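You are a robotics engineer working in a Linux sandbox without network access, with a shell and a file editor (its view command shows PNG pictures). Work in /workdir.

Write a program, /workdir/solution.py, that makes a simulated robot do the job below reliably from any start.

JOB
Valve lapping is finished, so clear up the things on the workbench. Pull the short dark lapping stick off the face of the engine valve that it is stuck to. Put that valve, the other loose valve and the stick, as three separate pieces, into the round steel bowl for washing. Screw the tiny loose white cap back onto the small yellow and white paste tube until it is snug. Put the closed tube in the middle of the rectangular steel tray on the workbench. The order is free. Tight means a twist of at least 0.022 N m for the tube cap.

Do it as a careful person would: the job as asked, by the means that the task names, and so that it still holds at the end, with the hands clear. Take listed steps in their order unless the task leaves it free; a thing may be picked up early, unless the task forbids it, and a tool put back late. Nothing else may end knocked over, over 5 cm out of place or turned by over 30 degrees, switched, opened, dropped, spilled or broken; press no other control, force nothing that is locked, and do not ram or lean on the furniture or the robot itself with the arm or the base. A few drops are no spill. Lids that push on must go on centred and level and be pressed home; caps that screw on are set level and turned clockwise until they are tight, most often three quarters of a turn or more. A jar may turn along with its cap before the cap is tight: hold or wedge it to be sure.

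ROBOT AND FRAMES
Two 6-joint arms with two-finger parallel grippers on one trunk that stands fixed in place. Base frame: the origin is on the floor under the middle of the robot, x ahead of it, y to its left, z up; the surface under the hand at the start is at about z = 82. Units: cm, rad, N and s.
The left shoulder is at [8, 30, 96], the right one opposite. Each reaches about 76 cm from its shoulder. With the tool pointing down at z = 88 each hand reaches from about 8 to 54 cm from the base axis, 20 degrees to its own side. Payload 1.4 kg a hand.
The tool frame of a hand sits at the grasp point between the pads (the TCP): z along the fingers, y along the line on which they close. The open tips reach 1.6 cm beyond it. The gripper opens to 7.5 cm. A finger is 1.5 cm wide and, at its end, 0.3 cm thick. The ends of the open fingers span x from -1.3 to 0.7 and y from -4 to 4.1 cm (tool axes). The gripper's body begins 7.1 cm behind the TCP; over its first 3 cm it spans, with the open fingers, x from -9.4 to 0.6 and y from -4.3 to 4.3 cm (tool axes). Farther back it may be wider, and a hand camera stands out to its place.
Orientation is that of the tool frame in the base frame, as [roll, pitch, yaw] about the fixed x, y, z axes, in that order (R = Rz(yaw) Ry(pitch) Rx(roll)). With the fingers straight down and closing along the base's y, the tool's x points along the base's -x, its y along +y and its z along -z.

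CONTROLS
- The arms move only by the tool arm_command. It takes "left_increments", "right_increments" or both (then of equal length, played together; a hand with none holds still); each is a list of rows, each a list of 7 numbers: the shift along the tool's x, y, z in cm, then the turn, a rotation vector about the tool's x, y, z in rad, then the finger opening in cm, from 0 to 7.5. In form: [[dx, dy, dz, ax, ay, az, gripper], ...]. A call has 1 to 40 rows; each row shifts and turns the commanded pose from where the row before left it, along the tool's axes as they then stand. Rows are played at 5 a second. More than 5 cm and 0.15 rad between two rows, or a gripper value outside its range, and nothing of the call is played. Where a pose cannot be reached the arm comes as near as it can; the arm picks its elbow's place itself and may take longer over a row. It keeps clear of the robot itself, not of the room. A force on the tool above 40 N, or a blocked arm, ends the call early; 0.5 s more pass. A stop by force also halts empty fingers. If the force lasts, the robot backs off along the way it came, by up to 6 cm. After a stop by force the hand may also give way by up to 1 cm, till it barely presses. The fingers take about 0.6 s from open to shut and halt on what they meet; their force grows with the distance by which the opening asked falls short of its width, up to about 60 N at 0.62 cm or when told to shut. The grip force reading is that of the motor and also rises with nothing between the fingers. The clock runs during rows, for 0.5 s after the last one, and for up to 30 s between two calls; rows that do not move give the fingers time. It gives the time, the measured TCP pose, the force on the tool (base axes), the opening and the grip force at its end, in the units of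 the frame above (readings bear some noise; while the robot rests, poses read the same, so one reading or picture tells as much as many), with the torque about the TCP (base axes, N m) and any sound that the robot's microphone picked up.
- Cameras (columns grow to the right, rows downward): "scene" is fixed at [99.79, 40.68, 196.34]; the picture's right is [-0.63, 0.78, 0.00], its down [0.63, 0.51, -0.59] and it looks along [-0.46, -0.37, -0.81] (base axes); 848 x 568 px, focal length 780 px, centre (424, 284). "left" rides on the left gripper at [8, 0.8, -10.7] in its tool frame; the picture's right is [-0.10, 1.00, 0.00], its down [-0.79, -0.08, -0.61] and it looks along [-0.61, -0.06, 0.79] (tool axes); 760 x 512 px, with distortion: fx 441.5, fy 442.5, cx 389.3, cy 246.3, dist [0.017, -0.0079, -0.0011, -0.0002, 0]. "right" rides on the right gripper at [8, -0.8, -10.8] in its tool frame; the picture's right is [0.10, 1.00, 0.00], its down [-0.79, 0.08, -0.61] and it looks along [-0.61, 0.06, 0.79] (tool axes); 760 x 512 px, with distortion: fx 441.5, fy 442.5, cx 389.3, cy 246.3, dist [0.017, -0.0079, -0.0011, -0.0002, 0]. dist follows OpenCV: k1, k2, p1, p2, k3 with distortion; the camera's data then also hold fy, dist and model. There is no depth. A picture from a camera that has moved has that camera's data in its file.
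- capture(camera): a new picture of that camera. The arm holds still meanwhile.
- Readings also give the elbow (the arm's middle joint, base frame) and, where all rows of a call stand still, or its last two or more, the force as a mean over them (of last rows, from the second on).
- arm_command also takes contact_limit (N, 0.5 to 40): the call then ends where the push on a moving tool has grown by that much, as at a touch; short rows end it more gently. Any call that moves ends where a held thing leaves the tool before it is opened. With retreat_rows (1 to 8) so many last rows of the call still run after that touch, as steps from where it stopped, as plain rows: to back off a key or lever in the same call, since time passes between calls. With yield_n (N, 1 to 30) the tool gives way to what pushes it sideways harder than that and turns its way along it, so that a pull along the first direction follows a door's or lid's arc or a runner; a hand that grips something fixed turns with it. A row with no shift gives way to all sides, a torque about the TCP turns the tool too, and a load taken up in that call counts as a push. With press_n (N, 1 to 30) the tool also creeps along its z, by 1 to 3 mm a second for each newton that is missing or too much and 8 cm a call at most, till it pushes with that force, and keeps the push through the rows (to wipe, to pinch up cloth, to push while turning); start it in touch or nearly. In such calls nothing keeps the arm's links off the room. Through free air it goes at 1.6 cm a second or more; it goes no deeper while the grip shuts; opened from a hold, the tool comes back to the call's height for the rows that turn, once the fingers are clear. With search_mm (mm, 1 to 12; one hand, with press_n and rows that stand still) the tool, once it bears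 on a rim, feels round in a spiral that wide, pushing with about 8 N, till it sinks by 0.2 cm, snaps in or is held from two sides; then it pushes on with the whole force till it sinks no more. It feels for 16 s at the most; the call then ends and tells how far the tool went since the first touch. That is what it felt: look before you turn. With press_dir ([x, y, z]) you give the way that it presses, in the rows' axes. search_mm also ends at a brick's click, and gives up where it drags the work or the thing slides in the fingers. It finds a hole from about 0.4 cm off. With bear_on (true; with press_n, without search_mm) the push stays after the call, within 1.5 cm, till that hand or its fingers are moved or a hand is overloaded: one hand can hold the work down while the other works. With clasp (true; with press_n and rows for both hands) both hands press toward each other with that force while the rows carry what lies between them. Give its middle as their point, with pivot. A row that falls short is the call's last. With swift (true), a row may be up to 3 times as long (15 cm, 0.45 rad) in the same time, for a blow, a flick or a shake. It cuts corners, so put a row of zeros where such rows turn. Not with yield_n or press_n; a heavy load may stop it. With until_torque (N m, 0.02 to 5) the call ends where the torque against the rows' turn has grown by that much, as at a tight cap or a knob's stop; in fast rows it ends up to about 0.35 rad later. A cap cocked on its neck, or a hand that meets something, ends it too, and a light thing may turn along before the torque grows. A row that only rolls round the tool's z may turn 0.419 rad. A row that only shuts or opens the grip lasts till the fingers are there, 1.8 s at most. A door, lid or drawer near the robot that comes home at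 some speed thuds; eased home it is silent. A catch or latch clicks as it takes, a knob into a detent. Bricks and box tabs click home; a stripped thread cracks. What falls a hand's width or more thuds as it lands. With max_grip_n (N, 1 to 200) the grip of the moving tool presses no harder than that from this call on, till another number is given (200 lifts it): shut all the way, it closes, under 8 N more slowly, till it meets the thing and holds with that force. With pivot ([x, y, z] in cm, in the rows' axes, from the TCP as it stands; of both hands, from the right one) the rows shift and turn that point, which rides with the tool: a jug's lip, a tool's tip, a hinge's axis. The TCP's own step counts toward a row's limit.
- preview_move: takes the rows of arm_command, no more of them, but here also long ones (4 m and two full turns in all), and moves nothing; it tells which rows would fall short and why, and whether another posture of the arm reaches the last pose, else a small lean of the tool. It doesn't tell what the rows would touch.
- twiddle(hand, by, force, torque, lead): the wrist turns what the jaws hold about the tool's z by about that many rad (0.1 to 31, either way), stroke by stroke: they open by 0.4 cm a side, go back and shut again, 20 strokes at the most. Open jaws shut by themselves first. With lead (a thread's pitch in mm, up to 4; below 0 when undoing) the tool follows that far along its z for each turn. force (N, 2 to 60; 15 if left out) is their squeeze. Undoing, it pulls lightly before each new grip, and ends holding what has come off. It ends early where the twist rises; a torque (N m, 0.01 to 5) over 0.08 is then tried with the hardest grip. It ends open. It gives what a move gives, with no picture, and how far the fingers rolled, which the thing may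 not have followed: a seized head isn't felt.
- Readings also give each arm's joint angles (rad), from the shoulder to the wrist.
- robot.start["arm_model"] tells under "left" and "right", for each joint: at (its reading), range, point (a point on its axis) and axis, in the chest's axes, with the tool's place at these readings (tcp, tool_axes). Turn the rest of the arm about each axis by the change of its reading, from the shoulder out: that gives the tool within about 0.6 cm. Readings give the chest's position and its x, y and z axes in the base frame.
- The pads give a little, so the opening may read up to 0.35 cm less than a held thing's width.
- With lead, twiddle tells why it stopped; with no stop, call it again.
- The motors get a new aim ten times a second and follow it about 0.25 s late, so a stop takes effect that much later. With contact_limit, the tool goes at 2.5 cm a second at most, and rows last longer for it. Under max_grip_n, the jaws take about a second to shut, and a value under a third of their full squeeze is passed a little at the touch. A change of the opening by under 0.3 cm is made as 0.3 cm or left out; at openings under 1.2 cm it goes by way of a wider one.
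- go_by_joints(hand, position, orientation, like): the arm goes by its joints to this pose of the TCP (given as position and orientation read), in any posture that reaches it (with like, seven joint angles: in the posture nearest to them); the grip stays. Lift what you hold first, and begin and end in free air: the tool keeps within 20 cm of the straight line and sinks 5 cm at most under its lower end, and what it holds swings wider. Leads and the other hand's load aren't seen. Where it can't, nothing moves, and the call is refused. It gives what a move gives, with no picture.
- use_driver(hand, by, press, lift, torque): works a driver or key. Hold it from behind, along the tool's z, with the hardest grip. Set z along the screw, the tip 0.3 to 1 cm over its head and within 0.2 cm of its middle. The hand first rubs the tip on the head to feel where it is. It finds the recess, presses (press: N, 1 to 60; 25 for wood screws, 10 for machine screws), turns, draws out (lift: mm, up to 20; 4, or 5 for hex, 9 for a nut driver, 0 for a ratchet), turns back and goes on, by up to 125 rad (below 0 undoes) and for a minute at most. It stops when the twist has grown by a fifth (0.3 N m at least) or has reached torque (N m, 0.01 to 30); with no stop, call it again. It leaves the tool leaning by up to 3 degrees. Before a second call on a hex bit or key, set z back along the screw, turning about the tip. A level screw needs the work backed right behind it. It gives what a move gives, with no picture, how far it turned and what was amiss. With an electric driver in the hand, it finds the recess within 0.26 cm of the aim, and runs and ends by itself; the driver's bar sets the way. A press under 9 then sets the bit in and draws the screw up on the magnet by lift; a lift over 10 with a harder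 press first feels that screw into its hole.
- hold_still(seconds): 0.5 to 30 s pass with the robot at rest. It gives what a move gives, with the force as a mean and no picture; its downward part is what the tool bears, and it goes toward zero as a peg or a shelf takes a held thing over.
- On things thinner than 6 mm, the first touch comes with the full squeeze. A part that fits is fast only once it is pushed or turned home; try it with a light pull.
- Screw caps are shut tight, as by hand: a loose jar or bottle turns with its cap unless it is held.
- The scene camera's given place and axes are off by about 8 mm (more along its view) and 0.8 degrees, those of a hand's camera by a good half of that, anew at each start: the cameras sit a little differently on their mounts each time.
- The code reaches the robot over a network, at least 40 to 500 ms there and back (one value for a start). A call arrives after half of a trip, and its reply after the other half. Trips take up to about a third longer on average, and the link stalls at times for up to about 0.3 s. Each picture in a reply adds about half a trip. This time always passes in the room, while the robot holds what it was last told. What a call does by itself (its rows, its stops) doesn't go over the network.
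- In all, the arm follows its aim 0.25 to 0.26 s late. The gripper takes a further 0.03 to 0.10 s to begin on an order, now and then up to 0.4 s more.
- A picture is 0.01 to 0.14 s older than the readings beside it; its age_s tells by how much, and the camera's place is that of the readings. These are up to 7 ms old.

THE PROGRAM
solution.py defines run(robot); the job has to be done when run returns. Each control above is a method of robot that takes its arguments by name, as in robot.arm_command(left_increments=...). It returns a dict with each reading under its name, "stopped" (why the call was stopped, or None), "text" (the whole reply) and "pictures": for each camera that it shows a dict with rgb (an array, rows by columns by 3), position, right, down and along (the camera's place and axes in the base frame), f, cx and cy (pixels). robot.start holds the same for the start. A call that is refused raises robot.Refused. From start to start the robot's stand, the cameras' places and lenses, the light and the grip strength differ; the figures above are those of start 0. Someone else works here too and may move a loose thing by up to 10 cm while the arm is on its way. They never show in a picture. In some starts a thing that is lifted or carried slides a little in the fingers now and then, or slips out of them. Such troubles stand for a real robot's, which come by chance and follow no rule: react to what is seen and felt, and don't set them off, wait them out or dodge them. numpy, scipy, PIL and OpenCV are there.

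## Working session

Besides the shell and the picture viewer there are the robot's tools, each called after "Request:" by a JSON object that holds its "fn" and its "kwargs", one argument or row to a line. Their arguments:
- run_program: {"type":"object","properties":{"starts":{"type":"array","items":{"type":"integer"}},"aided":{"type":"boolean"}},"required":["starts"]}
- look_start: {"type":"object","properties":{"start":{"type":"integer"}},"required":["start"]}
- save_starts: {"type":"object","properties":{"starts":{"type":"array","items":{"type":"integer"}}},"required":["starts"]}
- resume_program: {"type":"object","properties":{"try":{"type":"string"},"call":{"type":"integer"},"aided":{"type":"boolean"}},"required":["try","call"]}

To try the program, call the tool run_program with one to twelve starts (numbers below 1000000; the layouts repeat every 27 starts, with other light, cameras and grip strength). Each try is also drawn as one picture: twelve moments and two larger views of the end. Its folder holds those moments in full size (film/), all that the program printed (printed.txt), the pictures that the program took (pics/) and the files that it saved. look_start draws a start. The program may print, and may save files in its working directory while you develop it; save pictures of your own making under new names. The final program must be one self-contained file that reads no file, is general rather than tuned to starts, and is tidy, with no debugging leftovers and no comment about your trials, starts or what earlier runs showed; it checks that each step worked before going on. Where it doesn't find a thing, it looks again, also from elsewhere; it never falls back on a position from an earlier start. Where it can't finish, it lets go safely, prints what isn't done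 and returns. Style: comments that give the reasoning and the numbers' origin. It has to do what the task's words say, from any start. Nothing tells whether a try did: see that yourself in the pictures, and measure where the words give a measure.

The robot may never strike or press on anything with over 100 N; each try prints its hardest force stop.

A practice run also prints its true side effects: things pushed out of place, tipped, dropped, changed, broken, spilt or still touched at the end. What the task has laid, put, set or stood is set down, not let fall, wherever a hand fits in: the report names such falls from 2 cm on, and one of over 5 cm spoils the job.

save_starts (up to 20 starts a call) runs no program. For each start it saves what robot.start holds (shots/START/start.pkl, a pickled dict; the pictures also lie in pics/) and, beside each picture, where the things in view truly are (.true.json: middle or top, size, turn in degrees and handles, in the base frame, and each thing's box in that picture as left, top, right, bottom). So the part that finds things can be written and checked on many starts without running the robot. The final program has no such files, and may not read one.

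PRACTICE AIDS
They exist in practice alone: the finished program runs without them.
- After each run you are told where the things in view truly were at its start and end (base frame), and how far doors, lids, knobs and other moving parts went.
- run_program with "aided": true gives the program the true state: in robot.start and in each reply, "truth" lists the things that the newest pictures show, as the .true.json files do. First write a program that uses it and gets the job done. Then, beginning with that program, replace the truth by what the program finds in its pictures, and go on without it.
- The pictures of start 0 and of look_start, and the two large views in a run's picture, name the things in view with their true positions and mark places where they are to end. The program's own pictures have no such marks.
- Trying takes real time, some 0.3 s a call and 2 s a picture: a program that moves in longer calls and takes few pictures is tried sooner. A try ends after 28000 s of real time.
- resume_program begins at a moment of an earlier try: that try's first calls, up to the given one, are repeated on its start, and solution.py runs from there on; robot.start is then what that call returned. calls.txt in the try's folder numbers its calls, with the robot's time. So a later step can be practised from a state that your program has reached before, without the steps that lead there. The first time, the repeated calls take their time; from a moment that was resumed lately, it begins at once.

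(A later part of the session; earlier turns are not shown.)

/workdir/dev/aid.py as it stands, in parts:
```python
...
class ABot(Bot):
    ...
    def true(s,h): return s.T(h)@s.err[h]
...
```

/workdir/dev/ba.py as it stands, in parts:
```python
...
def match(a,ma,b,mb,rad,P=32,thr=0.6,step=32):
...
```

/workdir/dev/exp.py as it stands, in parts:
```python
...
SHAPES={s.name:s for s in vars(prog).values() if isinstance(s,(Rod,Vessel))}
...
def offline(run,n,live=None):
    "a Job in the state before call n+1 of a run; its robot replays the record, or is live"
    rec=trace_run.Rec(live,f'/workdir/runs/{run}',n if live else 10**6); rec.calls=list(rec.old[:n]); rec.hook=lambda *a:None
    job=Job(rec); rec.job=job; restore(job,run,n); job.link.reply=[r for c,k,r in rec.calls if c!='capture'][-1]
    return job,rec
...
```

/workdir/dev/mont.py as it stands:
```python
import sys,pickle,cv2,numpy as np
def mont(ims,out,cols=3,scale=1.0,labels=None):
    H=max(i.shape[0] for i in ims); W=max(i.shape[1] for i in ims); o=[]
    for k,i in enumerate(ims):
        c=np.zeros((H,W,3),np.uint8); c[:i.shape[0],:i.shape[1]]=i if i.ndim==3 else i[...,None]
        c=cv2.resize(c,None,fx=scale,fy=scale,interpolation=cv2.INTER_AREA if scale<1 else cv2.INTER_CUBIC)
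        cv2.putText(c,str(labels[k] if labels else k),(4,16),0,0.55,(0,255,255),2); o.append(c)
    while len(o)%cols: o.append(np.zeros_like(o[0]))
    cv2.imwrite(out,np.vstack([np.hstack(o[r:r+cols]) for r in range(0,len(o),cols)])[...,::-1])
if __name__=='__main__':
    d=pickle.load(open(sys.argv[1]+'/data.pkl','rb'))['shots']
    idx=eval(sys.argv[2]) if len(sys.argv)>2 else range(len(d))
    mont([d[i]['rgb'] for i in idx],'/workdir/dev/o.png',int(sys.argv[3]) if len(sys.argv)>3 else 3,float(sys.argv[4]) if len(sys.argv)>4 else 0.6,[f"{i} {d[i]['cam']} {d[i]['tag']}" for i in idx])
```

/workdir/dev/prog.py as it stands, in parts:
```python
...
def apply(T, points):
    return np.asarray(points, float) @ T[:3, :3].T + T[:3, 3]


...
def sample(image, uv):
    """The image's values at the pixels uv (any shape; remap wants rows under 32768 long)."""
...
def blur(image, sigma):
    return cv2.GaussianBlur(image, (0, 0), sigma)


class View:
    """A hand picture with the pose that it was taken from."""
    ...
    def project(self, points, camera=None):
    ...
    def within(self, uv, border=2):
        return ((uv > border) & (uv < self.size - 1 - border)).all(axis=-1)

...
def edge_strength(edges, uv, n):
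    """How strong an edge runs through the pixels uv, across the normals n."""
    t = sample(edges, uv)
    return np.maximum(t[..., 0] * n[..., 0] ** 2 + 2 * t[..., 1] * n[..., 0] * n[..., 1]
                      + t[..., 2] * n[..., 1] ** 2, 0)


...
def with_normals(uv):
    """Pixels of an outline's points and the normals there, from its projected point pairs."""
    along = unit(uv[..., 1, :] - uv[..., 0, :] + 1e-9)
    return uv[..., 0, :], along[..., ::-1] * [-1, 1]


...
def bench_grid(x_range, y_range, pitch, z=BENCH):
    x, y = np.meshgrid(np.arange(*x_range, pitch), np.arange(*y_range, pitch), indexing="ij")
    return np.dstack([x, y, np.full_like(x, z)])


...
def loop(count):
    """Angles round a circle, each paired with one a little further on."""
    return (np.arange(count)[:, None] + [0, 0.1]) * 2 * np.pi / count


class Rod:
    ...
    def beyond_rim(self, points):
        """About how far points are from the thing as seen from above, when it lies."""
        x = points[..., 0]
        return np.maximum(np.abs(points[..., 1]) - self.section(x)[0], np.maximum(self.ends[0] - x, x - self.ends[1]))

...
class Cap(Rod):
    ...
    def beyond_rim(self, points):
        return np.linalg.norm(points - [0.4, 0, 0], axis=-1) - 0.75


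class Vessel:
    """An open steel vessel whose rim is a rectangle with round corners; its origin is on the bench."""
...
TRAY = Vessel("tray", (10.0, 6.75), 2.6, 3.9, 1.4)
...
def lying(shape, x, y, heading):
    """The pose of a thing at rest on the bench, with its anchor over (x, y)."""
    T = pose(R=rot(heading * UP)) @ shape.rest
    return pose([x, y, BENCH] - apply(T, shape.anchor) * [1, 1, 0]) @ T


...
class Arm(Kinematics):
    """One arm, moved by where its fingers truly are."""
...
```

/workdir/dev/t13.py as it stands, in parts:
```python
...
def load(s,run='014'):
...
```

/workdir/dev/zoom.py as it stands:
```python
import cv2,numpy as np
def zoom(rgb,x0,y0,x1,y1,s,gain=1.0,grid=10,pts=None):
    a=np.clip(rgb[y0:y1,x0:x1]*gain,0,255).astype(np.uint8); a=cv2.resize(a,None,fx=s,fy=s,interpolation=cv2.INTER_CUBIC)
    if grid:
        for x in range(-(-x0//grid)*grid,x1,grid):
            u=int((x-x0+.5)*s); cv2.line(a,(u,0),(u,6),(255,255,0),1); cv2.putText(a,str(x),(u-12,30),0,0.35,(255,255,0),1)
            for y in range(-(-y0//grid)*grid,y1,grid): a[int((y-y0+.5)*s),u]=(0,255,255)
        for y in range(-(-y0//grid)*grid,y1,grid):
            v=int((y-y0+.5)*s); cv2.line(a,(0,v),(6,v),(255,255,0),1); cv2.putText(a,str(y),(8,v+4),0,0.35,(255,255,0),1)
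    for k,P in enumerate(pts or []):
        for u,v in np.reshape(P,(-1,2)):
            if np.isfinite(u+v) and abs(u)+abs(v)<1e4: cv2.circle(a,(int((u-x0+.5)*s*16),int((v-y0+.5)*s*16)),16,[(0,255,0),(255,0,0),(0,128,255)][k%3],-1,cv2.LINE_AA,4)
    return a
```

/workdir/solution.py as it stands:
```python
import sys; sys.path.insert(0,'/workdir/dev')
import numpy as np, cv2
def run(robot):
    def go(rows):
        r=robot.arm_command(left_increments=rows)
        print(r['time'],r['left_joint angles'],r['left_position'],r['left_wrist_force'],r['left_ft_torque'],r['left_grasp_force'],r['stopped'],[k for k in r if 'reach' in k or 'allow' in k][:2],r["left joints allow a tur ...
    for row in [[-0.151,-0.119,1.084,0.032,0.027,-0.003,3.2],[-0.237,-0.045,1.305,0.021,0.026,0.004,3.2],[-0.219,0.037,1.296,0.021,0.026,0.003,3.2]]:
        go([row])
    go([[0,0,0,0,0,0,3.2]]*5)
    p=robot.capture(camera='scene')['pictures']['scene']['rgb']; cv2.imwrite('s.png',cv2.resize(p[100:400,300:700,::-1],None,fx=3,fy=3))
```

```bash
cd /workdir; sed -n 330,620p src/d_job.py; cat dev/build.py; cat dev/ed.py
```

```text
    def free_hand(self, arm):
        if arm.load is not None:
            self.lay_on_bench(arm, 10 * arm.mirror)

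    def lay_ready(self, carrier, taker):
        """Lay the carrier's load where the taker gets the hold on it that it needs."""
        shape = carrier.load
        self.lay_on_bench(carrier, 3 * taker.mirror, lambda T: self.grasp_for(taker, shape, T) is not None)

    def bring_within_reach(self, taker, shape):
        for carrier in (taker, self.other(taker)):
            if self.grasp_for(carrier, shape, self.known[shape], True) is not None:
                self.take(carrier, shape, True)
                self.lay_ready(carrier, taker)
                return
        self.find(shape)

    def put_into(self, arm, vessel, aside):
        """Set the load down in a vessel, after a look from above at where that now is."""
        height, sure = vessel.height + 2.5, vessel in self.known
        for _ in range(4):
            if not sure:
                self.find(vessel)
            before = self.known[vessel]
            self.go(arm, arm.above(self.vessel_pose(arm, vessel, aside, height), height))
            arm.check_hold()
            sure = self.notice(vessel, [arm.view()])
            if sure and np.linalg.norm((before - self.known[vessel])[:2, 3]) < 1.5:
                self.set_down(arm, self.vessel_pose(arm, vessel, aside, height), height)
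                return
        raise Setback(f"the {vessel.name} is not where it was seen")

    def stow(self, arm, shape, vessel, aside=0.0):
        """Put a thing into a vessel and see that it lies there."""
        if shape not in self.unchecked:
            self.take(arm, shape, any_way=shape is TUBE)
            self.put_into(arm, vessel, aside)
        T = self.seen_in(vessel, shape)
        self.unchecked.discard(shape)
        if T is None:
            raise Setback(f"the {shape.name} is not seen in the {vessel.name}")
        off = np.linalg.norm((middle_of(shape, T) - self.known[vessel][:3, 3])[:2])
        if vessel is TRAY and off > 1.5:
            self.known[shape] = at_rest(shape, T)
            raise Setback(f"the {shape.name} lies {off:.1f} cm from the middle of the {vessel.name}")
        self.stowed[vessel].append(shape)

    # ------------------------------------------------------------ the stick and its valve

    # The hands lean 50 degrees each to its own side, so that their bodies pass each other.
    # The right one takes the stem deep between its pads: the cup may let go at its first touch.
    LEAN = np.radians(50)
    STEM_GRIP = about_x(2 * LEAN) @ pose([2.4, 0, 0.2], downward(0))

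    def separate(self):
        """Pull the stick off its valve, unless a fall has parted them."""
        if not self.apart:
            try:
                self.take(self.left, PAIR)
            except Missing:
                self.find(STICK)
                self.find(FREED_VALVE)
            else:
                self.present_valve()
                self.pull_off()
            self.apart = True
        if self.right.load is FREED_VALVE:  # only the left hand reaches the bowl
            self.lay_ready(self.right, self.left)

    def stem_grip(self, back=0.0):
        return self.left.tool @ self.left.grip @ self.STEM_GRIP @ pose([0, 0, -back])

    def present_valve(self):
        """Hold the stick level, low over the bench, and bring the right hand up to the valve."""
        left, right = self.left, self.right
        options = []
        for x, y, z, yaw in itertools.product((36, 39, 42), (-8, -4, 0, 4, 8), (4.5, 6, 8), (-0.25, 0, 0.25)):
            T = pose([x, y, BENCH + z], rot(yaw * UP))
            options.append((0.03 * np.hypot(x - 39, y) + 0.15 * z + abs(yaw), T @ about_x(-self.LEAN) @ inv(left.grip)))

        def right_fits(tool):
            second = tool @ left.grip @ self.STEM_GRIP
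            return right.reach(second) is not None and room(apply(second, hand_hull(3.0)), self.known) > 1.2

        tool = self.choose(left, options, left.hull(), self.known, 2, 1.2, right_fits)
        if tool is None:
            raise Setback("there is no room for both hands")
        self.go(left, tool)
        left.settle(tool, 0.3)
        left.check_hold()
        right.opening = 3.0
        right.travel(self.stem_grip(6), self.known)

    def pull_off(self):
        """Take the stem with the right hand and draw it straight away from the stick."""
        left, right = self.left, self.right
        try:
            for back in (2.5, 0):
                right.settle(self.stem_grip(back), 0.25)
                self.measure_loads()
            right.settle(self.stem_grip(), (0.3, 0.05, 0.3))
            self.shut_on(right, FREED_VALVE, left.tool @ left.grip)
            self.draw_apart()
            left.load = STICK
            self.measure_loads()  # had either only slid in the fingers, it would not be seen where it was taken
        except Setback:
            if "pop" not in self.link.sounds:  # then they are still one thing, for one hand to keep
                keeper = left if left.holds() else right
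                self.other(keeper).let_go(3.0)
                keeper.load = PAIR if keeper.holds() else None
            raise
        finally:
            right.back_off(4)

    def draw_apart(self):
        left, right = self.left, self.right
        along, first = (left.tool @ left.grip)[:3, 0], right.tool
        start = (right.tool - left.tool)[:3, 3] @ along
        for reach in (3.5, 6.5, 9.5):  # the two arms in series pull with about 2.5 N for each cm
            right.follow([pose(way * along) @ first for way in np.arange(reach - 3, reach + 0.1, 0.5)])
            if (right.tool - left.tool)[:3, 3] @ along - start > 2.5:
                return
        right.line(first)
        raise Setback("the stick does not come off")

    # ------------------------------------------------------------ the tube and its cap

    # The tube is held nozzle up, leaning 20 degrees toward the left arm.
    TUBE_HOLD = pose([34, 3, 95.5], rot([0, 0, np.radians(30)]) @ rot([np.radians(-20), 0, 0])
                     @ np.array([[0, -1, 0], [0, 0, -1], [1, 0, 0.0]]))
    # Turns of the left hand about the nozzle: a stroke's start and end, which keep it clear
    # of the right hand, and where both cameras see cap and nozzle.
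    FIRST, LOOK, LAST = np.radians([-125, -175, -260])
    CAP_GRIP = pose([0, 0, 1.78], np.array([[0, 0, 1], [0, 1, 0], [-1, 0, 0.0]]))

    def over_nozzle(self, turn, height):
        """The left tool's pose with the cap's mouth at a height over the nozzle's tip."""
        grip = self.left.grip if self.left.load is CAP else self.CAP_GRIP
        return self.right.tool @ self.right.grip @ about_x(turn, height) @ inv(grip)

    def move_cap(self, start, end):
        """Move the left hand along and about the nozzle, between two (turn, height)."""
        count = int(max(abs(end[0] - start[0]) / 0.12, abs(end[1] - start[1]) / 0.4)) + 2
        self.left.follow([self.over_nozzle(*way) for way in np.linspace(start, end, count)])

    def close_tube(self):
        left, right = self.left, self.right
        if not self.capped:
            try:
                self.take(left, CAP)
            except Missing:
                self.capped = True  # it may have been left on the nozzle, which is looked at next
        self.take(right, TUBE)
        self.go(right, self.TUBE_HOLD @ inv(right.grip))
        right.settle(self.TUBE_HOLD @ inv(right.grip), 0.4)
        right.check_hold()
        if self.capped:
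            left.opening = 2.8
        left.travel(self.over_nozzle(self.LOOK, 4), self.known)
        try:
            if not self.capped:
                self.start_cap()
            self.tighten_cap()
        finally:
            if self.capped:
                left.let_go(2.8)
            left.back_off(4)

    def start_cap(self):
        """Set the cap level on the nozzle and turn it until the thread holds it."""
        left, right = self.left, self.right
        for height in (1.3, 0.6):
            left.settle(self.over_nozzle(self.LOOK, height), 0.2)
            self.measure_loads()
        self.move_cap((self.LOOK, 0.6), (self.FIRST, 0.6))
        left.settle(self.over_nozzle(self.FIRST, 0.3), (0.1, 0.1, 0.25))
        # The cap seats 0.2 cm down; a command 0.9 cm past that presses it with about 3 N.
        self.move_cap((self.FIRST, 0.3), (self.FIRST, -1.1))
        self.move_cap((self.FIRST, -0.9), (self.LAST, -0.9))
        self.move_cap((self.LAST, -0.9), (self.LAST, 0.9))
        left.check_hold()
        if (inv(right.tool @ right.grip) @ left.tool @ left.grip)[0, 3] > 0.3:
            raise Setback("the cap has not caught the thread")
        self.capped = True
        left.line(self.over_nozzle(self.LAST, -0.27))
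        left.let_go(2.8)
        self.move_cap((self.LAST, -0.27), (self.LAST, 1.2))
        self.move_cap((self.LAST, 1.2), (self.LOOK, 1.2))

    def cap_depth(self):
        """How far the cap's mouth is below the nozzle's tip."""
        right = self.right
        right.check_hold()
        tube = right.tool @ right.grip
        on_nozzle = tube, np.array([0.2, 0.15, 0.15, 0.001, 0.03, 0.03])
        (tube, cap), fits = self.measure([(TUBE, tube, in_hand(right.tool), right),
                                          (CAP, tube @ about_x(0, -0.38), on_nozzle, right)])
        if min(fits) <= 0.45:
            self.capped = False
            raise Setback("the cap is not seen clearly on the tube")
        right.grip = inv(right.tool) @ tube
        return -(inv(tube) @ cap)[0, 3]

    def tighten_cap(self):
        """Turn the cap in strokes until it is down and the pads slip on it.

        Squeezing with 10 N they slip at about 0.1 N m: well over the 0.022 N m asked for,
        and too little to strip the thread."""
        left, right = self.left, self.right
        left.settle(self.over_nozzle(self.LOOK, 1.2), 0.3)
        depth = self.cap_depth()
        for _ in range(8):
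            self.move_cap((self.LOOK, 1.2), (self.FIRST, 1.2))
            left.settle(self.over_nozzle(self.FIRST, -depth), (0.15, 0.12, 0.2))
            self.shut_on(left, CAP, right.tool @ right.grip @ about_x(self.FIRST, -depth))
            left.grip = self.CAP_GRIP
            self.move_cap((self.FIRST, -depth - 0.1), (self.LAST, -depth - 0.3))
            left.let_go(2.8)
            self.move_cap((self.LAST, -depth), (self.LAST, 1.2))
            self.move_cap((self.LAST, 1.2), (self.LOOK, 1.2))
            before, depth = depth, self.cap_depth()
            if depth > 0.42 and depth - before < 0.03:  # a free stroke takes it 0.075 cm down
                return
        raise Setback("the cap does not get tight")

    # ------------------------------------------------------------ setbacks

    def recover(self, afresh):
        """Note what has left the fingers and lift the hands clear; `afresh` also empties them."""
        if "pop" in self.link.sounds:  # the suction cup has let go
            self.apart = True
            self.known.pop(PAIR, None)
        for arm in self.arms:
            if arm.load is PAIR and self.apart:
                arm.load = STICK
            if arm.load is not None and not arm.holds():
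                self.note_release(arm)
        for arm in self.arms:
            points = apply(arm.tool, arm.hull())
            in_vessel = any(vessel.beyond_rim(apply(inv(T), arm.tool[:3, 3])) < 0
                            for vessel, T in self.known.items() if vessel in self.stowed)
            lift = BENCH + (7.5 if in_vessel else 2.5) - points[:, 2].min()
            if lift > 0.5:
                over = arm.above(arm.tool, lift)
                arm.line(raised(arm.tool, lift) if over is None else over)
        if afresh:
            for arm in self.arms:
                self.free_hand(arm)

    def attempt(self, step, *arguments):
        """Try a step until it works. Every other new try starts from the things on the bench."""
        for count in range(5):
            try:
                if count:
                    self.recover(afresh=count % 2 == 0)
                step(*arguments)
                return True
            except Setback as setback:
                print(f"Setback: {setback}.")
        return False

    def finish(self):
        self.recover(afresh=True)
        for arm in self.arms:
            self.park(arm)


def run(robot):
    job = Job(robot)
    left, right = job.arms
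    if not job.attempt(job.survey):
        print("Not done: anything; the cameras could not be calibrated.")
        return
    done = {"the loose valve into the bowl": job.attempt(job.stow, left, LOOSE_VALVE, BOWL, 2.2)}
    apart = done["the stick off its valve"] = job.attempt(job.separate)
    done["the stick into the bowl"] = apart and job.attempt(job.stow, left, STICK, BOWL, 0.0)
    done["the freed valve into the bowl"] = apart and job.attempt(job.stow, left, FREED_VALVE, BOWL, -2.2)
    closed = done["the cap tight on the tube"] = job.attempt(job.close_tube)
    done["the closed tube into the tray"] = closed and job.attempt(job.stow, right, TUBE, TRAY)
    done["the hands clear"] = job.attempt(job.finish)
    left_over = [step for step, worked in done.items() if not worked]
    print("Not done: " + "; ".join(left_over) + "." if left_over else "The job is done.")
"python3 dev/build.py [final]  -> solution.py (dev wrapper or the self-contained file)"
import sys,glob,os,time,shutil
os.chdir('/workdir')
text=''.join(''.join(l for l in open(f) if 'BUILD: drop' not in l) for f in sorted(glob.glob('src/[a-z]_*.py')))
if 'final' in sys.argv: open('solution.py','w').write(text)
else:
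    open('solution.py','w').write(text+"\n\nimport sys; sys.path.insert(0,'/workdir/dev'); import trace_run\nrun=trace_run.wrap(globals(),%s)\n"%(sys.argv[1] if len(sys.argv)>1 else 'None'))
open('dev/prog.py','w').write(text)
A,B,C,D=['/workdir/src/%s.py'%n for n in('a_core','b_things','c_motion','d_job')]
def sub(path,a,b):
    s=open(path).read(); assert s.count(a)==1,(path,a,s.count(a)); open(path,'w').write(s.replace(a,b))
def span(path,a,b,new):
    "replace from marker a up to (not including) marker b; b=None: to the end"
    s=open(path).read(); assert s.count(a)==1,(a,s.count(a)); i=s.index(a); j=len(s) if b is None else s.index(b,i+1); open(path,'w').write(s[:i]+new+s[j:])
```

```bash
cd /workdir; cat dev/t39.py; echo ------; cat dev/trace_run.py; echo ------; cat dev/held.py | head -40; echo -----; cat dev/exp.py; ls runs | tail -20; nproc
```

```text
"overlays of the lowest search fits: t39.py 'glob' name count"
import sys,pickle,re,glob; sys.path.insert(0,'/workdir/dev')
from exp import *
from mont import mont
from zoom import zoom
from held import state
L=[]
for f in sorted(glob.glob(sys.argv[1])):
    for l in open(f+'/log.txt'):
        m=re.match(r'\s*(\d+)\s+\d+s\s+search (.*) \[(.*)\] ([-\d.]+) \[',l)
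        if m and m[2] in sys.argv[2].split(',') and int(m[1])>26: L.append((float(m[4]),f[5:],int(m[1]),SHAPES[m[2]]))
ims=[];lab=[]
for f,run,n,sh in sorted(L,key=lambda x:x[0])[:int(sys.argv[3])]:
    job,V=state(run,n-1)
    if not V: continue
    v=V[0]; T,f2=search(sh,[v],job.besides(sh),job.known.get(sh))
    p=place_of(sh,T); lk=likeness(sh,p[None],[v])[0]; print(run,n,sh.name,p,'was %.2f now %.2f like %.2f edges %.2f'%(f,f2,lk,2*f2-lk))
    P=apply(T,sh.outline(apply(inv(T),v.camera[:3,3])))[:,0]; uv=v.project(P); c=uv.mean(0).astype(int); h=int(sys.argv[4])
    x0,y0=np.clip(c[0]-h,0,760-2*h),np.clip(c[1]-int(.75*h),0,512-int(1.5*h))
    ims.append(zoom(v.rgb,x0,y0,x0+2*h,y0+int(1.5*h),int(sys.argv[5]),1.3,0,[uv])); lab.append(f'{run} {n}')
mont(ims,'dev/o.png',int(sys.argv[6]),1,lab)
------
"dev wrapper: records replies, logs steps to log.txt; replay=(run folder, n calls) replays those first"
import pickle,time,functools,traceback,numpy as np,cv2,os,sys
np.set_printoptions(precision=2,suppress=True,linewidth=200)
class Rec:
    def __init__(s,robot,old=None,n=0):
        s.robot=robot; s.Refused=robot.Refused if robot else RuntimeError; s.calls=[]; s.n=n; s.now=0
        s.start,s.old=pickle.load(open(old+'/rec.pkl','rb')) if old else (robot.start,[])
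    job=None
    def keep(s):
        j=s.job; nm=lambda x:None if x is None else x.name
        s.__dict__.setdefault('states',{})[len(s.calls)]=j and dict(flags=(j.apart,j.capped,j.link.sounds,{k.name:[x.name for x in v] for k,v in j.stowed.items()},[x.name for x in j.unchecked]),known={k.name:T for k,T in j.known.items()},arms=[{k:(nm(v) if k=='load' else np.copy(v) if isinstance(v,np.ndarray) else v) for k,v in vars(a).items() if k!='link'} for a in j.arms])
    def __getattr__(s,n):
        def g(**k):
            i=len(s.calls); s.keep()
            if i<s.n:
                if i>=len(s.old): raise SystemExit('end of record')
                if s.old[i][0]!=n or set(s.old[i][1])!=set(k): raise SystemExit(f'replay differs at call {i+1}: {n} {list(k)} vs {s.old[i][0]} {list(s.old[i][1])}')
                r=s.old[i][2]
            else: r=getattr(s.robot,n)(**k)
            s.calls.append((n,k,r)); s.now=r.get('time',s.now); s.hook(n,k,r); return r
        return g
def short(a):
    if hasattr(a,'side'): return a.side
    if hasattr(a,'name'): return a.name
    if isinstance(a,np.ndarray) and a.shape==(4,4): return 'T%s x%s'%(a[:3,3],a[:3,0])
    if isinstance(a,np.ndarray): return str(a) if a.size<8 else '..'
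    if isinstance(a,(float,np.floating)): return '%.2f'%a
    if isinstance(a,(tuple,list)): return '('+', '.join(short(b) for b in a)+')' if len(a)<4 else '..'
    if isinstance(a,(int,bool,str,np.bool_,type(None))): return str(a)
    return '.'
def instrument(G,rec,out):
    def log(*a): print('%3d %5.0fs'%(len(rec.calls),rec.now),*a,file=out,flush=True)
    def hook(n,k,r):
        if r.get('stopped'): log('   STOP',r['stopped'])
        for a,b in r.items():
            if 'reach' in a or a=='heard': log('   !',a,b)
    rec.hook=hook; G['LOG']=log
    def traced(f,name,before,args=True):
        @functools.wraps(f)
        def g(*a,**k):
            txt=' '.join(x for x in (short(b) for b in a) if x not in('.','..')) if args else ''
            if before: log(name,txt)
            n=len(rec.calls); t=time.process_time()
            try: r=f(*a,**k)
            except G['Setback'] as e:
                if not getattr(e,'told',0): log('  SETBACK in',name,e); e.told=1
                raise
            if not before: log('  ',name,txt,'->',short(r),'(%d calls %.1fs)'%(len(rec.calls)-n,time.process_time()-t))
            return r
        return g
    J,A=G['Job'],G['Arm']; init=J.__init__
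    def init2(j,robot): init(j,robot); rec.job=j
    J.__init__=init2
    for n,f in list(vars(J).items()):
        if callable(f) and not n.startswith('_') and n not in('other','besides','choose','notice','free_spots','still_holds','over_nozzle','go','park','grasp_for','put_for','vessel_pose','measure','move_cap','shut_on','attempt','note_release','free_hand','measure_loads','cap_depth'): setattr(J,n,traced(f,n,True))
    for n in('calibrate_mount','calibrate_arms'): G[n]=traced(G[n],n,False,False)
    def after(o,n,fmt):
        f=getattr(o,n) if not isinstance(o,dict) else o[n]
        def g(*a,**k):
            c=len(rec.calls); r=f(*a,**k); log('  ',n,fmt(r,*a,**k),'[%d]'%(len(rec.calls)-c)); return r
        o.__setitem__(n,g) if isinstance(o,dict) else setattr(o,n,g)
    inv,turn_of=G['inv'],G['turn_of']
    after(G,'search',lambda r,sh,*a,**k:'%s %s %.2f'%(sh.name,None if r[0] is None else G['place_of'](sh,r[0]),r[1]))
    after(A,'settle',lambda r,arm,goal,*a,**k:'%s %s miss %s %s q %s'%(arm.side,goal[:3,3],(arm.tool-goal)[:3,3],np.degrees(turn_of(arm.tool@inv(goal))).round(1),arm.q))
    so=J.shut_on
    def so2(job,arm,sh,T): so(job,arm,sh,T); log('   holds',sh.name,arm.grip[:3,3],arm.grip[:3,0],'tip z %.2f'%G['apply'](arm.tool,G['hand_hull'](arm.width))[:,2].min())
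    J.shut_on=so2
    after(A,'fingers',lambda r,arm,*a,**k:'%s w %.2f'%(arm.side,arm.width))
    def tq(job):
        r=job.link.reply; T=job.left.tool; return 'F %s Tz %.3f'%(np.array(r['left_wrist_force'])@T[:3,:3],np.array(r['left_ft_torque'])@T[:3,2])
    after(J,'move_cap',lambda r,job,a,b:'%.0f>%.0f h %.2f at %s %s'%(np.degrees(a[0]),np.degrees(b[0]),b[1],(inv(job.right.tool@job.right.grip)@job.left.tool@(job.left.grip if job.left.load else job.CAP_GRIP))[:3,3],tq(job)))
    after(G,'on_floor',lambda r,sh,ve,at,v:'%s %s %.2f'%(sh.name,np.r_[G['middle_of'](sh,r[0])-at[:3,3],G['heading_of'](r[0])],r[1]))
    si=J.seen_in; of=G['on_floor']; last=[]
    def of2(*a): last[:]=a; return of(*a)
    G['on_floor']=of2
    def si2(job,ve,sh):
        r=si(job,ve,sh)
        if last: log('   (negative test)'); of(G['FREED_VALVE'] if ve.name=='bowl' else sh,*last[1:])
        return r
    J.seen_in=si2
    def ms(r,job,things,*a,**k):
        o=[]
        for (sh,_,_,arm),T,f in zip(things,*r):
            g=inv(arm.tool)@T; o.append('%s in %s %s x%s fit %.2f'%(sh.name,arm.side,g[:3,3],g[:3,0].round(3),f))
        if len(things)==2:
            k=int(things[0][0].name=='cap'); D=inv(r[0][k])@r[0][1-k]; o.append('cap on tube %s tilt %.1f'%(D[:3,3].round(3),np.degrees(np.arccos(min(1,D[0,0])))))
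        return ' | '.join(o)+' e %s'%job.right.offset
    after(J,'measure',ms)
def wrap(G,replay):
    inner=G['run']
    def run(robot):
        rec=Rec(robot,*(replay or ())); out=open('log.txt','w'); instrument(G,rec,out)
        try: inner(rec)
        except Exception: print(traceback.format_exc().splitlines()[-1]); print(traceback.format_exc(),file=out)
        finally: pickle.dump((rec.start,rec.calls),open('rec.pkl','wb')); rec.keep(); pickle.dump(rec.states,open('states.pkl','wb')); out.close()
    return run
if __name__=='__main__':
    import prog
    rec=Rec(None,sys.argv[1],10**6); instrument(vars(prog),rec,sys.stdout)
    try: prog.run(rec)
    finally: rec.keep(); os.path.exists(sys.argv[1]+'/states.pkl') or pickle.dump(rec.states,open(sys.argv[1]+'/states.pkl','wb'))
------
import sys; sys.path.insert(0,'/workdir/dev')
from exp import *
from zoom import zoom
from mont import mont
def state(run,n):
    "job before call n+1 where calls n+1,n+2 are captures; returns job, views (with rgb)"
    job,rec=offline(run,n); views=[]
    for c,k,r in rec.old[n:n+2]:
        if c!='capture': break
        arm=job.left if k['camera']=='left' else job.right; v=View(r['pictures'][arm.side],arm,arm.q,arm.width); v.rgb=r['pictures'][arm.side]['rgb']; v.truth=r.get('truth'); views.append(v)
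    return job,views
def overlay(v,things,hands=None,half=110,s=2,gain=1.3,at=None):
    pts=[]
    for sh,T in things:
        P=apply(T,sh.outline(apply(inv(T),v.camera[:3,3])))[:,0]; k=visible(P,v,things,hands or []); pts.append(v.project(P[k]))
    c=(np.vstack(pts).mean(0) if at is None else v.project(at)).astype(int); x0=np.clip(c[0]-half,0,760-2*half); y0=np.clip(c[1]-half,0,512-2*half)
    return zoom(v.rgb,x0,y0,x0+2*half,y0+2*half,s,gain,0,pts)
if __name__=='__main__':
    ims=[]; import time
    for run,n in eval(sys.argv[1]):
        job,views=state(run,n); t=time.time()
        things=[(a.load,a.tool@a.grip) for a in job.arms if a.load]
        P,f,e=fit_outlines(things,[in_hand(a.tool) for a in job.arms if a.load],views,[k for k,a in enumerate(job.arms) if a.load]); D=inv(P[-1])@P[0]
        print(run,n,f,'e',e,'rel',D[:3,3],'tilt %.1f'%np.degrees(np.arccos(min(1,D[0,0]))),[((inv(pose(e*k)@a.tool)@T)[:3,3],(inv(a.tool)@T)[:3,0]) for k,(a,T) in enumerate(zip(job.arms,P))],'%.1fs'%(time.time()-t))
        ims+=[overlay(v,[(s,pose(-e*k)@T) for (s,_),T in zip(things,P)],[(pose(e*(j-k))@a.tool,a.width) for j,a in enumerate(job.arms)],100,2) for k,v in enumerate(views)]
    mont(ims,'/workdir/dev/o.png',4)
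-----
import sys,pickle,traceback; sys.path.insert(0,'/workdir/dev')
import prog,trace_run; from prog import *
SHAPES={s.name:s for s in vars(prog).values() if isinstance(s,(Rod,Vessel))}
def restore(job,run,n):
    st=pickle.load(open(f'/workdir/runs/{run}/states.pkl','rb'))[n]; job.known={SHAPES[k]:T for k,T in st['known'].items()}
    if 'flags' in st: job.apart,job.capped,job.link.sounds,sw,un=st['flags']; job.stowed={SHAPES[k]:[SHAPES[x] for x in v] for k,v in sw.items()}; job.unchecked={SHAPES[x] for x in un}
    for a,d in zip(job.arms,st['arms']): vars(a).update(d); a.load=SHAPES.get(d['load'])
def offline(run,n,live=None):
    "a Job in the state before call n+1 of a run; its robot replays the record, or is live"
    rec=trace_run.Rec(live,f'/workdir/runs/{run}',n if live else 10**6); rec.calls=list(rec.old[:n]); rec.hook=lambda *a:None
    job=Job(rec); rec.job=job; restore(job,run,n); job.link.reply=[r for c,k,r in rec.calls if c!='capture'][-1]
    return job,rec
def resume(run,n,f):
    def go(robot):
        job,rec=offline(run,n,robot); out=open('log.txt','w'); trace_run.instrument(vars(prog),rec,out)
        try: f(job)
        except Exception: print(traceback.format_exc().splitlines()[-1]); print(traceback.format_exc(),file=out)
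        finally: pickle.dump((rec.start,rec.calls),open('rec.pkl','wb')); rec.keep(); pickle.dump(rec.states,open('states.pkl','wb')); out.close()
    return go
018_start5
019_start2
019_start3
019_start5
019_start6
020_start3
020_start6
021_start0
021_start2
021_start3
021_start6
022_start1
022_start10
022_start11
022_start4
022_start5
022_start7
022_start8
022_start9
023_start1
2
```

```bash
cd /workdir; python3 - <<'E'
import json,glob
f=sorted(glob.glob('shots/1/pics/*scene*.true.json'))[0]
d=json.load(open(f))
for t in (d if isinstance(d,list) else d.get('things',d)): print(t)
E
grep -h -E "search.*(bowl|tray)" runs/022_start4/log.txt | head -20
```

```text
{'name': 'intake valve', 'centre': [51.9, 5.4, 83.5], 'size': [2.5, 2.5, 6.8], 'yaw': -90.0, 'tilt': 95, 'foot_top_z': [81.8, 85.3], 'box': [477, 358, 508, 391]}
{'name': 'steel wash bowl', 'centre': [63.0, 18.0, 85.0], 'size': [14.6, 14.2, 6.0], 'yaw': -90.0, 'tilt': 0, 'foot_top_z': [82.0, 88.0], 'box': [514, 398, 613, 490]}
{'name': 'exhaust valve', 'centre': [47.9, 15.2, 82.6], 'size': [2.1, 2.1, 6.8], 'yaw': 148.0, 'tilt': 83, 'foot_top_z': [81.0, 84.3], 'box': [531, 359, 573, 377]}
{'name': 'lapping stick', 'centre': [45.9, 8.2, 82.9], 'size': [1.8, 1.8, 6.6], 'yaw': -90.0, 'tilt': 95, 'foot_top_z': [81.6, 84.3], 'box': [502, 337, 526, 363]}
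{'name': 'valve paste tube', 'centre': [45.0, -16.1, 82.9], 'size': [1.9, 3.9, 6.2], 'yaw': 90.0, 'tilt': 87, 'foot_top_z': [81.8, 84.0], 'box': [358, 311, 395, 338]}
{'name': 'small steel tray', 'centre': [61.0, -22.0, 84.0], 'size': [20.0, 13.5, 4.0], 'yaw': -90.0, 'tilt': 0, 'foot_top_z': [82.0, 86.0], 'box': [242, 340, 380, 432]}
{'name': 'wire brush', 'centre': [42.4, -48.6, 82.8], 'size': [25.9, 5.2, 1.7], 'yaw': -90.0, 'tilt': 0, 'foot_top_z': [82.0, 83.7], 'box': [134, 255, 277, 301]}
{'name': 'tube cap', 'centre': [45.0, 0.0, 82.4], 'size': [1.5, 1.4, 0.9], 'yaw': -90.0, 'tilt': 0, 'foot_top_z': [82.0, 82.9], 'box': [461, 335, 470, 345]}
{'name': 'paint brush', 'centre': [65.0, -48.0, 82.7], 'size': [18.7, 4.3, 1.4], 'yaw': -70.0, 'tilt': 0, 'foot_top_z': [82.0, 83.4], 'handles': [[63.1, -42.9, 82.6]], 'box': [94, 371, 215, 402]}
{'name': 'cotton rag', 'centre': [67.8, 57.6, 82.1], 'corners': [[78.9, 46.8, 82.1], [78.5, 68.8, 82.2], [57.0, 68.3, 82.2], [57.1, 46.7, 82.2]], 'top_z': 83.1, 'own_corners': [[57.0, 68.3, 82.2], [57.1, 46.7, 82.2], [78.9, 46.8, 82.1], [78.5, 68.8, 82.2]], 'lies_open': 0.98, 'box': [749, 461, 848, 568]}
 26    56s    search bowl [64.36 21.47  0.  ] 0.85 [0]
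 26    56s    search tray [ 61.32 -18.49   1.55] 0.84 [0]
 35    96s    search bowl [64.71 21.67  0.  ] 0.68 [0]
 42   110s    search bowl [64.72 21.72  0.  ] 0.76 [0]
 75   172s    search bowl [64.47 21.51  0.  ] 0.70 [0]
 83   188s    search bowl [64.87 21.73  0.  ] 0.74 [0]
 95   215s    search bowl [64.37 21.64  0.  ] 0.74 [0]
102   228s    search bowl [64.56 21.67  0.  ] 0.70 [0]
216   440s    search tray [ 61.3  -18.8    1.54] 0.61 [0]
224   459s    search tray [ 61.26 -18.44   1.54] 0.70 [0]
```

```bash
cd /workdir; cat > dev/t40.py <<'E'
"collect vessel views -> dev/vessel_views.pkl"
import sys,pickle,re,glob; sys.path.insert(0,'/workdir/dev')
from exp import *
from held import state
out=[]
for f in sorted(glob.glob('runs/02[12]_*')):
    for l in open(f+'/log.txt'):
        m=re.match(r'\s*(\d+)\s+\d+s\s+search (.*) \[(.*)\] ([-\d.]+) \[',l)
        if m and m[2] in('bowl','tray'):
            n=int(m[1]); p=np.array(m[3].split(),float)
            if n<=26: first=locals().setdefault('F',{}); F[f,m[2]]=p; continue
            job,rec=offline(f[5:],n-1); c,k,r=rec.old[n-1]
            if c!='capture': continue
            arm=job.left if k['camera']=='left' else job.right
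            a={k2:v for k2,v in vars(arm).items() if k2 not in('link','load')}
            out.append(dict(run=f[5:],n=n,name=m[2],survey=F[f,m[2]],found=p,fit=float(m[4]),arm=a,q=arm.q,width=arm.width,pic=r['pictures'][arm.side],load=arm.load and arm.load.name,known={s.name:T for s,T in job.known.items()},truth=r.get('truth')))
pickle.dump(out,open('dev/vessel_views.pkl','wb')); print(len(out))
for o in out: print(o['run'],o['n'],o['name'],o['load'],(o['found']-o['survey']).round(2),o['fit'])
E
python3 dev/t40.py | awk 'NR==1|| $3=="tray" || NR%3==0'
```

```text
99
021_start0 42 bowl None [0.17 0.06 0.  ] 0.73
021_start0 90 bowl freed valve [0.76 0.18 0.  ] 0.7
021_start0 176 tray tube [ 0.1  -0.36 -0.01] 0.74
021_start0 183 tray None [ 0.06 -0.18 -0.01] 0.9
021_start2 79 bowl stick [-0.1   0.05  0.  ] 0.81
021_start2 104 bowl None [-0.66 -0.09  0.  ] 0.93
021_start2 194 tray tube [ 0.07 -0.21 -0.02] 0.88
021_start2 201 tray None [ 0.06 -0.12 -0.01] 0.94
021_start3 35 bowl loose valve [-0.11  0.31  0.  ] 0.9
021_start3 205 bowl None [-0.29  0.15  0.  ] 0.94
021_start3 320 tray tube [ 0.02 -0.29  0.  ] 0.77
021_start3 327 tray None [-0.05 -0.19  0.  ] 0.93
021_start6 42 bowl None [-0.24  0.2   0.  ] 0.93
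021_start6 95 bowl freed valve [ 0.25 -0.02  0.  ] 0.68
021_start6 181 tray tube [ 0.03 -0.03 -0.01] 0.89
021_start6 188 tray None [-0.05  0.09  0.  ] 0.95
022_start1 81 bowl stick [ 2.87 -0.54  0.  ] 0.46
022_start1 92 bowl None [0.48 0.14 0.  ] 0.66
022_start10 35 bowl loose valve [0.16 0.24 0.  ] 0.74
022_start10 87 bowl None [0.43 0.12 0.  ] 0.72
022_start10 197 tray tube [ 0.08 -2.01  0.  ] 0.76
022_start10 200 tray tube [-0.01  0.01  0.  ] 0.84
022_start10 203 tray tube [ 0.03 -0.06  0.  ] 0.83
022_start10 211 tray None [ 0.07 -0.06  0.  ] 0.76
022_start11 75 bowl stick [ 0.04 -0.17  0.  ] 0.82
022_start11 100 bowl None [0.41 0.5  0.  ] 0.66
022_start11 200 tray tube [-0.02 -0.14  0.  ] 0.83
022_start11 204 tray tube [-0.05  0.83  0.  ] 0.68
022_start11 211 tray None [ 0.04 -0.29 -0.01] 0.77
022_start4 75 bowl stick [0.11 0.04 0.  ] 0.7
022_start4 102 bowl None [0.2 0.2 0. ] 0.7
022_start4 216 tray tube [-0.02 -0.31 -0.01] 0.61
022_start4 224 tray None [-0.06  0.05 -0.01] 0.7
022_start5 35 bowl loose valve [0.   0.26 0.  ] 0.85
022_start5 85 bowl None [ 0.02 -0.01  0.  ] 0.79
022_start5 182 tray tube [ 0.05 -0.12  0.  ] 0.85
022_start5 190 tray None [ 0.05 -0.02  0.  ] 0.76
022_start7 43 bowl None [-0.07  0.67  0.  ] 0.72
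022_start7 96 bowl freed valve [-0.1   0.32  0.  ] 0.74
022_start7 189 tray tube [ 0.04  0.   -0.02] 0.61
022_start7 197 tray None [ 0.12 -0.03 -0.02] 0.74
022_start8 87 bowl stick [-0.13  0.    0.  ] 0.72
022_start8 110 bowl None [0.23 0.12 0.  ] 0.79
022_start8 193 tray tube [ 0.24 -0.16  0.  ] 0.87
022_start8 201 tray None [ 0.18 -0.16  0.01] 0.67
022_start9 35 bowl loose valve [0.41 0.26 0.  ] 0.65
022_start9 85 bowl None [0.2  0.54 0.  ] 0.63
022_start9 179 tray tube [ 0.1  -0.26 -0.01] 0.84
022_start9 186 tray None [ 0.07  0.   -0.02] 0.63
```

```bash
cd /workdir; cat > dev/vv.py <<'E'
import sys,pickle; sys.path.insert(0,'/workdir/dev')
from exp import *
from mont import mont
from zoom import zoom
DATA=pickle.load(open('/workdir/dev/vessel_views.pkl','rb'))
def view(o):
    arm=Arm.__new__(Arm); vars(arm).update(o['arm']); v=View(o['pic'],arm,o['q'],o['width']); v.rgb=o['pic']['rgb']; return v
def get(run,n): return next(o for o in DATA if o['run']==run and o['n']==n)
E
cat > dev/t41.py <<'E'
from vv import *
ims=[];lab=[]
for run,n in eval(sys.argv[1]):
    o=get(run,n); v=view(o); sh=SHAPES[o['name']]; T=lying(sh,*o['survey'])
    g=bench_grid((-12,12),(-12,12),0.05,sh.height) if sh is TRAY else bench_grid((-9,9),(-9,9),0.0375,sh.height)
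    uv=v.project(apply(T,g)); im=(sample(v.rgb,uv)*v.within(uv)[...,None]).astype(np.uint8)
    m=np.abs(sh.beyond_rim(g))<0.02; m&=((np.indices(m.shape).sum(0)//6)%3==0); im[m]=(255,0,0)
    ims.append(im[::-1,::-1].copy()); lab.append(f'{run} {n}')
mont(ims,'/workdir/dev/o.png',3,1,lab)
E
cd dev; python3 t41.py "[('021_start0',42),('022_start1',81),('022_start9',85),('022_start10',197),('022_start4',216),('022_start9',186)]"
```

```text
(no output)
```

View /workdir/dev/o.png

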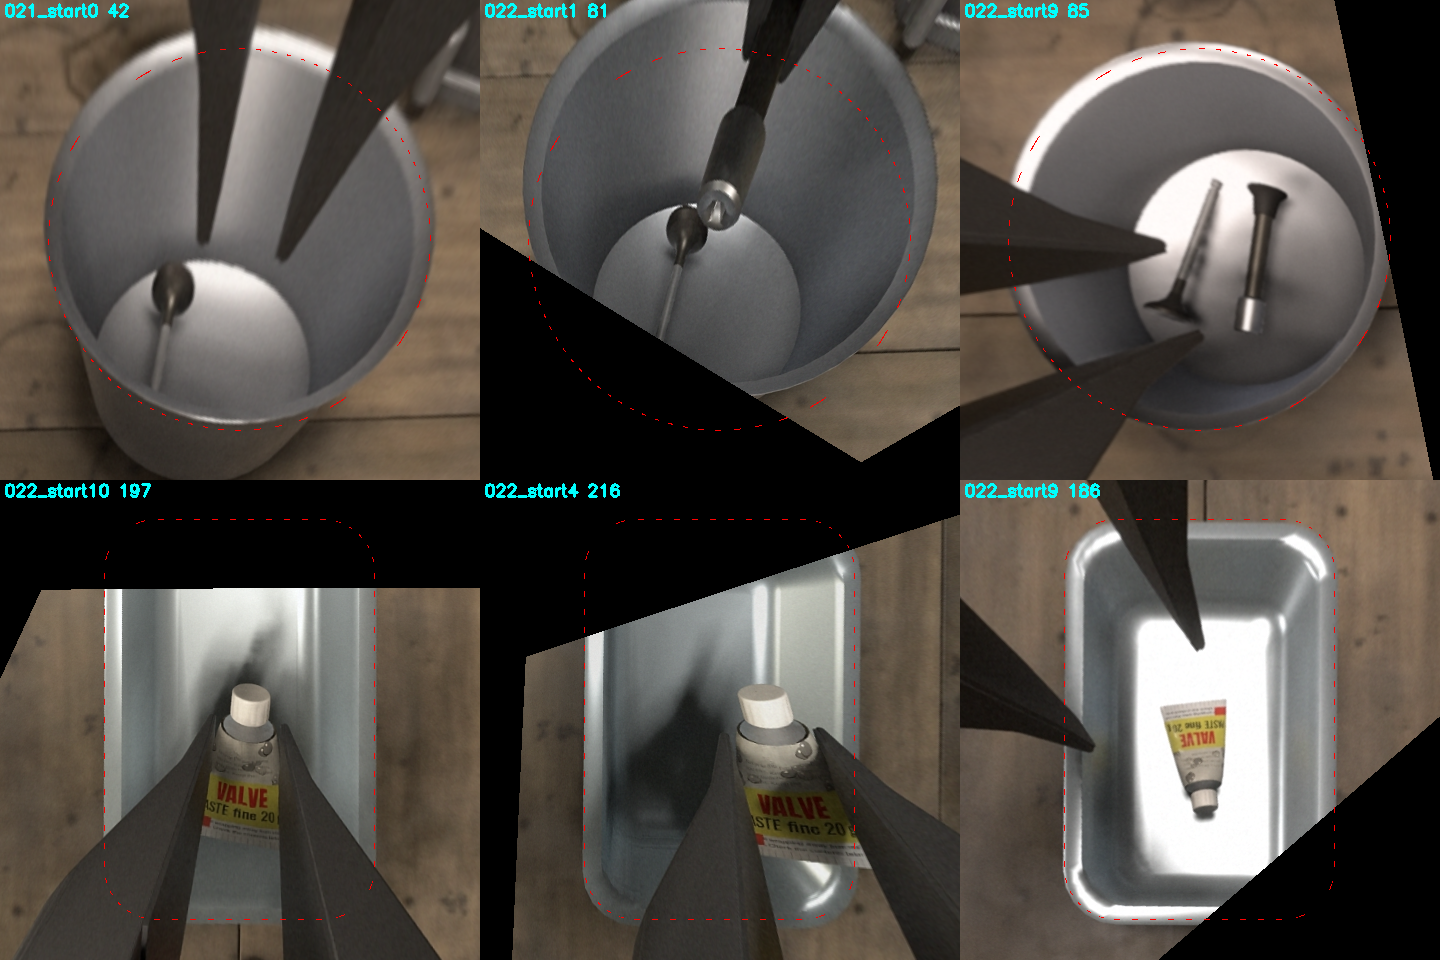

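```bash
cd /workdir; cat > dev/t42.py <<'E'
from vv import *
name=sys.argv[1]; sh=SHAPES[name]
O=[o for o in DATA if o['name']==name and (name=='tray' or int(o['n'])%2==0)]
V=[view(o) for o in O]; print(len(V))
def rings(p):
    if name=='bowl':
        a=loop(90); return np.vstack([np.stack([r*np.cos(a),r*np.sin(a),z+0*a],-1) for r,z in((p[0],p[1]),(p[0]-p[2],p[1]+p[3]))])
    s=Vessel('t',(p[0],p[4]),p[5],p[1],1); return np.vstack([s.rim(0,90),s.rim(-p[2],90)+p[3]*UP])
p=np.array([7.3,5.85,0.6,0.0] if name=='bowl' else [10,3.9,0.8,0,6.75,2.6])
X=[o['found'] if name=='bowl' else o['survey'] for o in O]
def score(v,x,P,e):
    uv=v.project(apply(lying(sh,*x),P)); uv,n=with_normals(uv); ok=sample(v.layers,uv)[:,3]>.99
    s=edge_strength(e,uv,n); return (s/(s+.02)*ok).sum()
from scipy.optimize import minimize
for sig in(2.5,1.5,1,0.7):
    E=[blur(v.edges,sig) for v in V]; P=rings(p)
    for i,(v,e) in enumerate(zip(V,E)):
        c=[X[i]+[a,b,0] for a in np.arange(-.9,1,.15)*sig/2.5 for b in np.arange(-.9,1,.15)*sig/2.5]; x=max(c,key=lambda x:score(v,x,P,e))
        X[i]=minimize(lambda x:-score(v,x,P,e),x,method='Nelder-Mead',options=dict(initial_simplex=x+np.r_[np.zeros((1,3)),np.diag([.05,.05,.005])],maxfev=40)).x
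    def tot(p): P=rings(p); return -sum(score(v,x,P,e) for v,x,e in zip(V,X,E))
    r=minimize(tot,p,method='Nelder-Mead',options=dict(initial_simplex=p+np.r_[np.zeros((1,len(p))),.08*np.eye(len(p))],maxfev=250)); p=r.x; print(sig,p.round(3),r.fun/len(V))
ims=[];lab=[]
for i in np.linspace(0,len(V)-1,6).astype(int):
    uv=V[i].project(apply(lying(sh,*X[i]),rings(p)[:,0])); ims.append(zoom(V[i].rgb,60,0,700,440,1,1.3,0,[uv])); lab.append(O[i]['run']+' %d'%O[i]['n'])
mont(ims,'/workdir/dev/o_%s.png'%name,3,1,lab)
E
cd dev; (python3 t42.py bowl > /tmp/b.txt 2>&1 &) ; python3 t42.py tray; sleep 5; cat /tmp/b.txt
```

```text
25
2.5 [ 9.99  3.96  0.84 -0.06  6.79  2.75] -88.7794164735764
1.5 [10.    3.97  0.86 -0.06  6.79  2.77] -92.62996014840024
1 [10.    3.97  0.86 -0.06  6.79  2.78] -94.27112152080662
0.7 [10.    3.97  0.86 -0.06  6.79  2.78] -94.82269415621913
31
2.5 [ 7.29  5.84  0.6  -0.15] -101.80911718088639
1.5 [ 7.29  5.84  0.6  -0.15] -107.09178813783977
1 [ 7.29  5.84  0.61 -0.15] -109.5273865496674
0.7 [ 7.29  5.84  0.61 -0.15] -110.68794000039837
```

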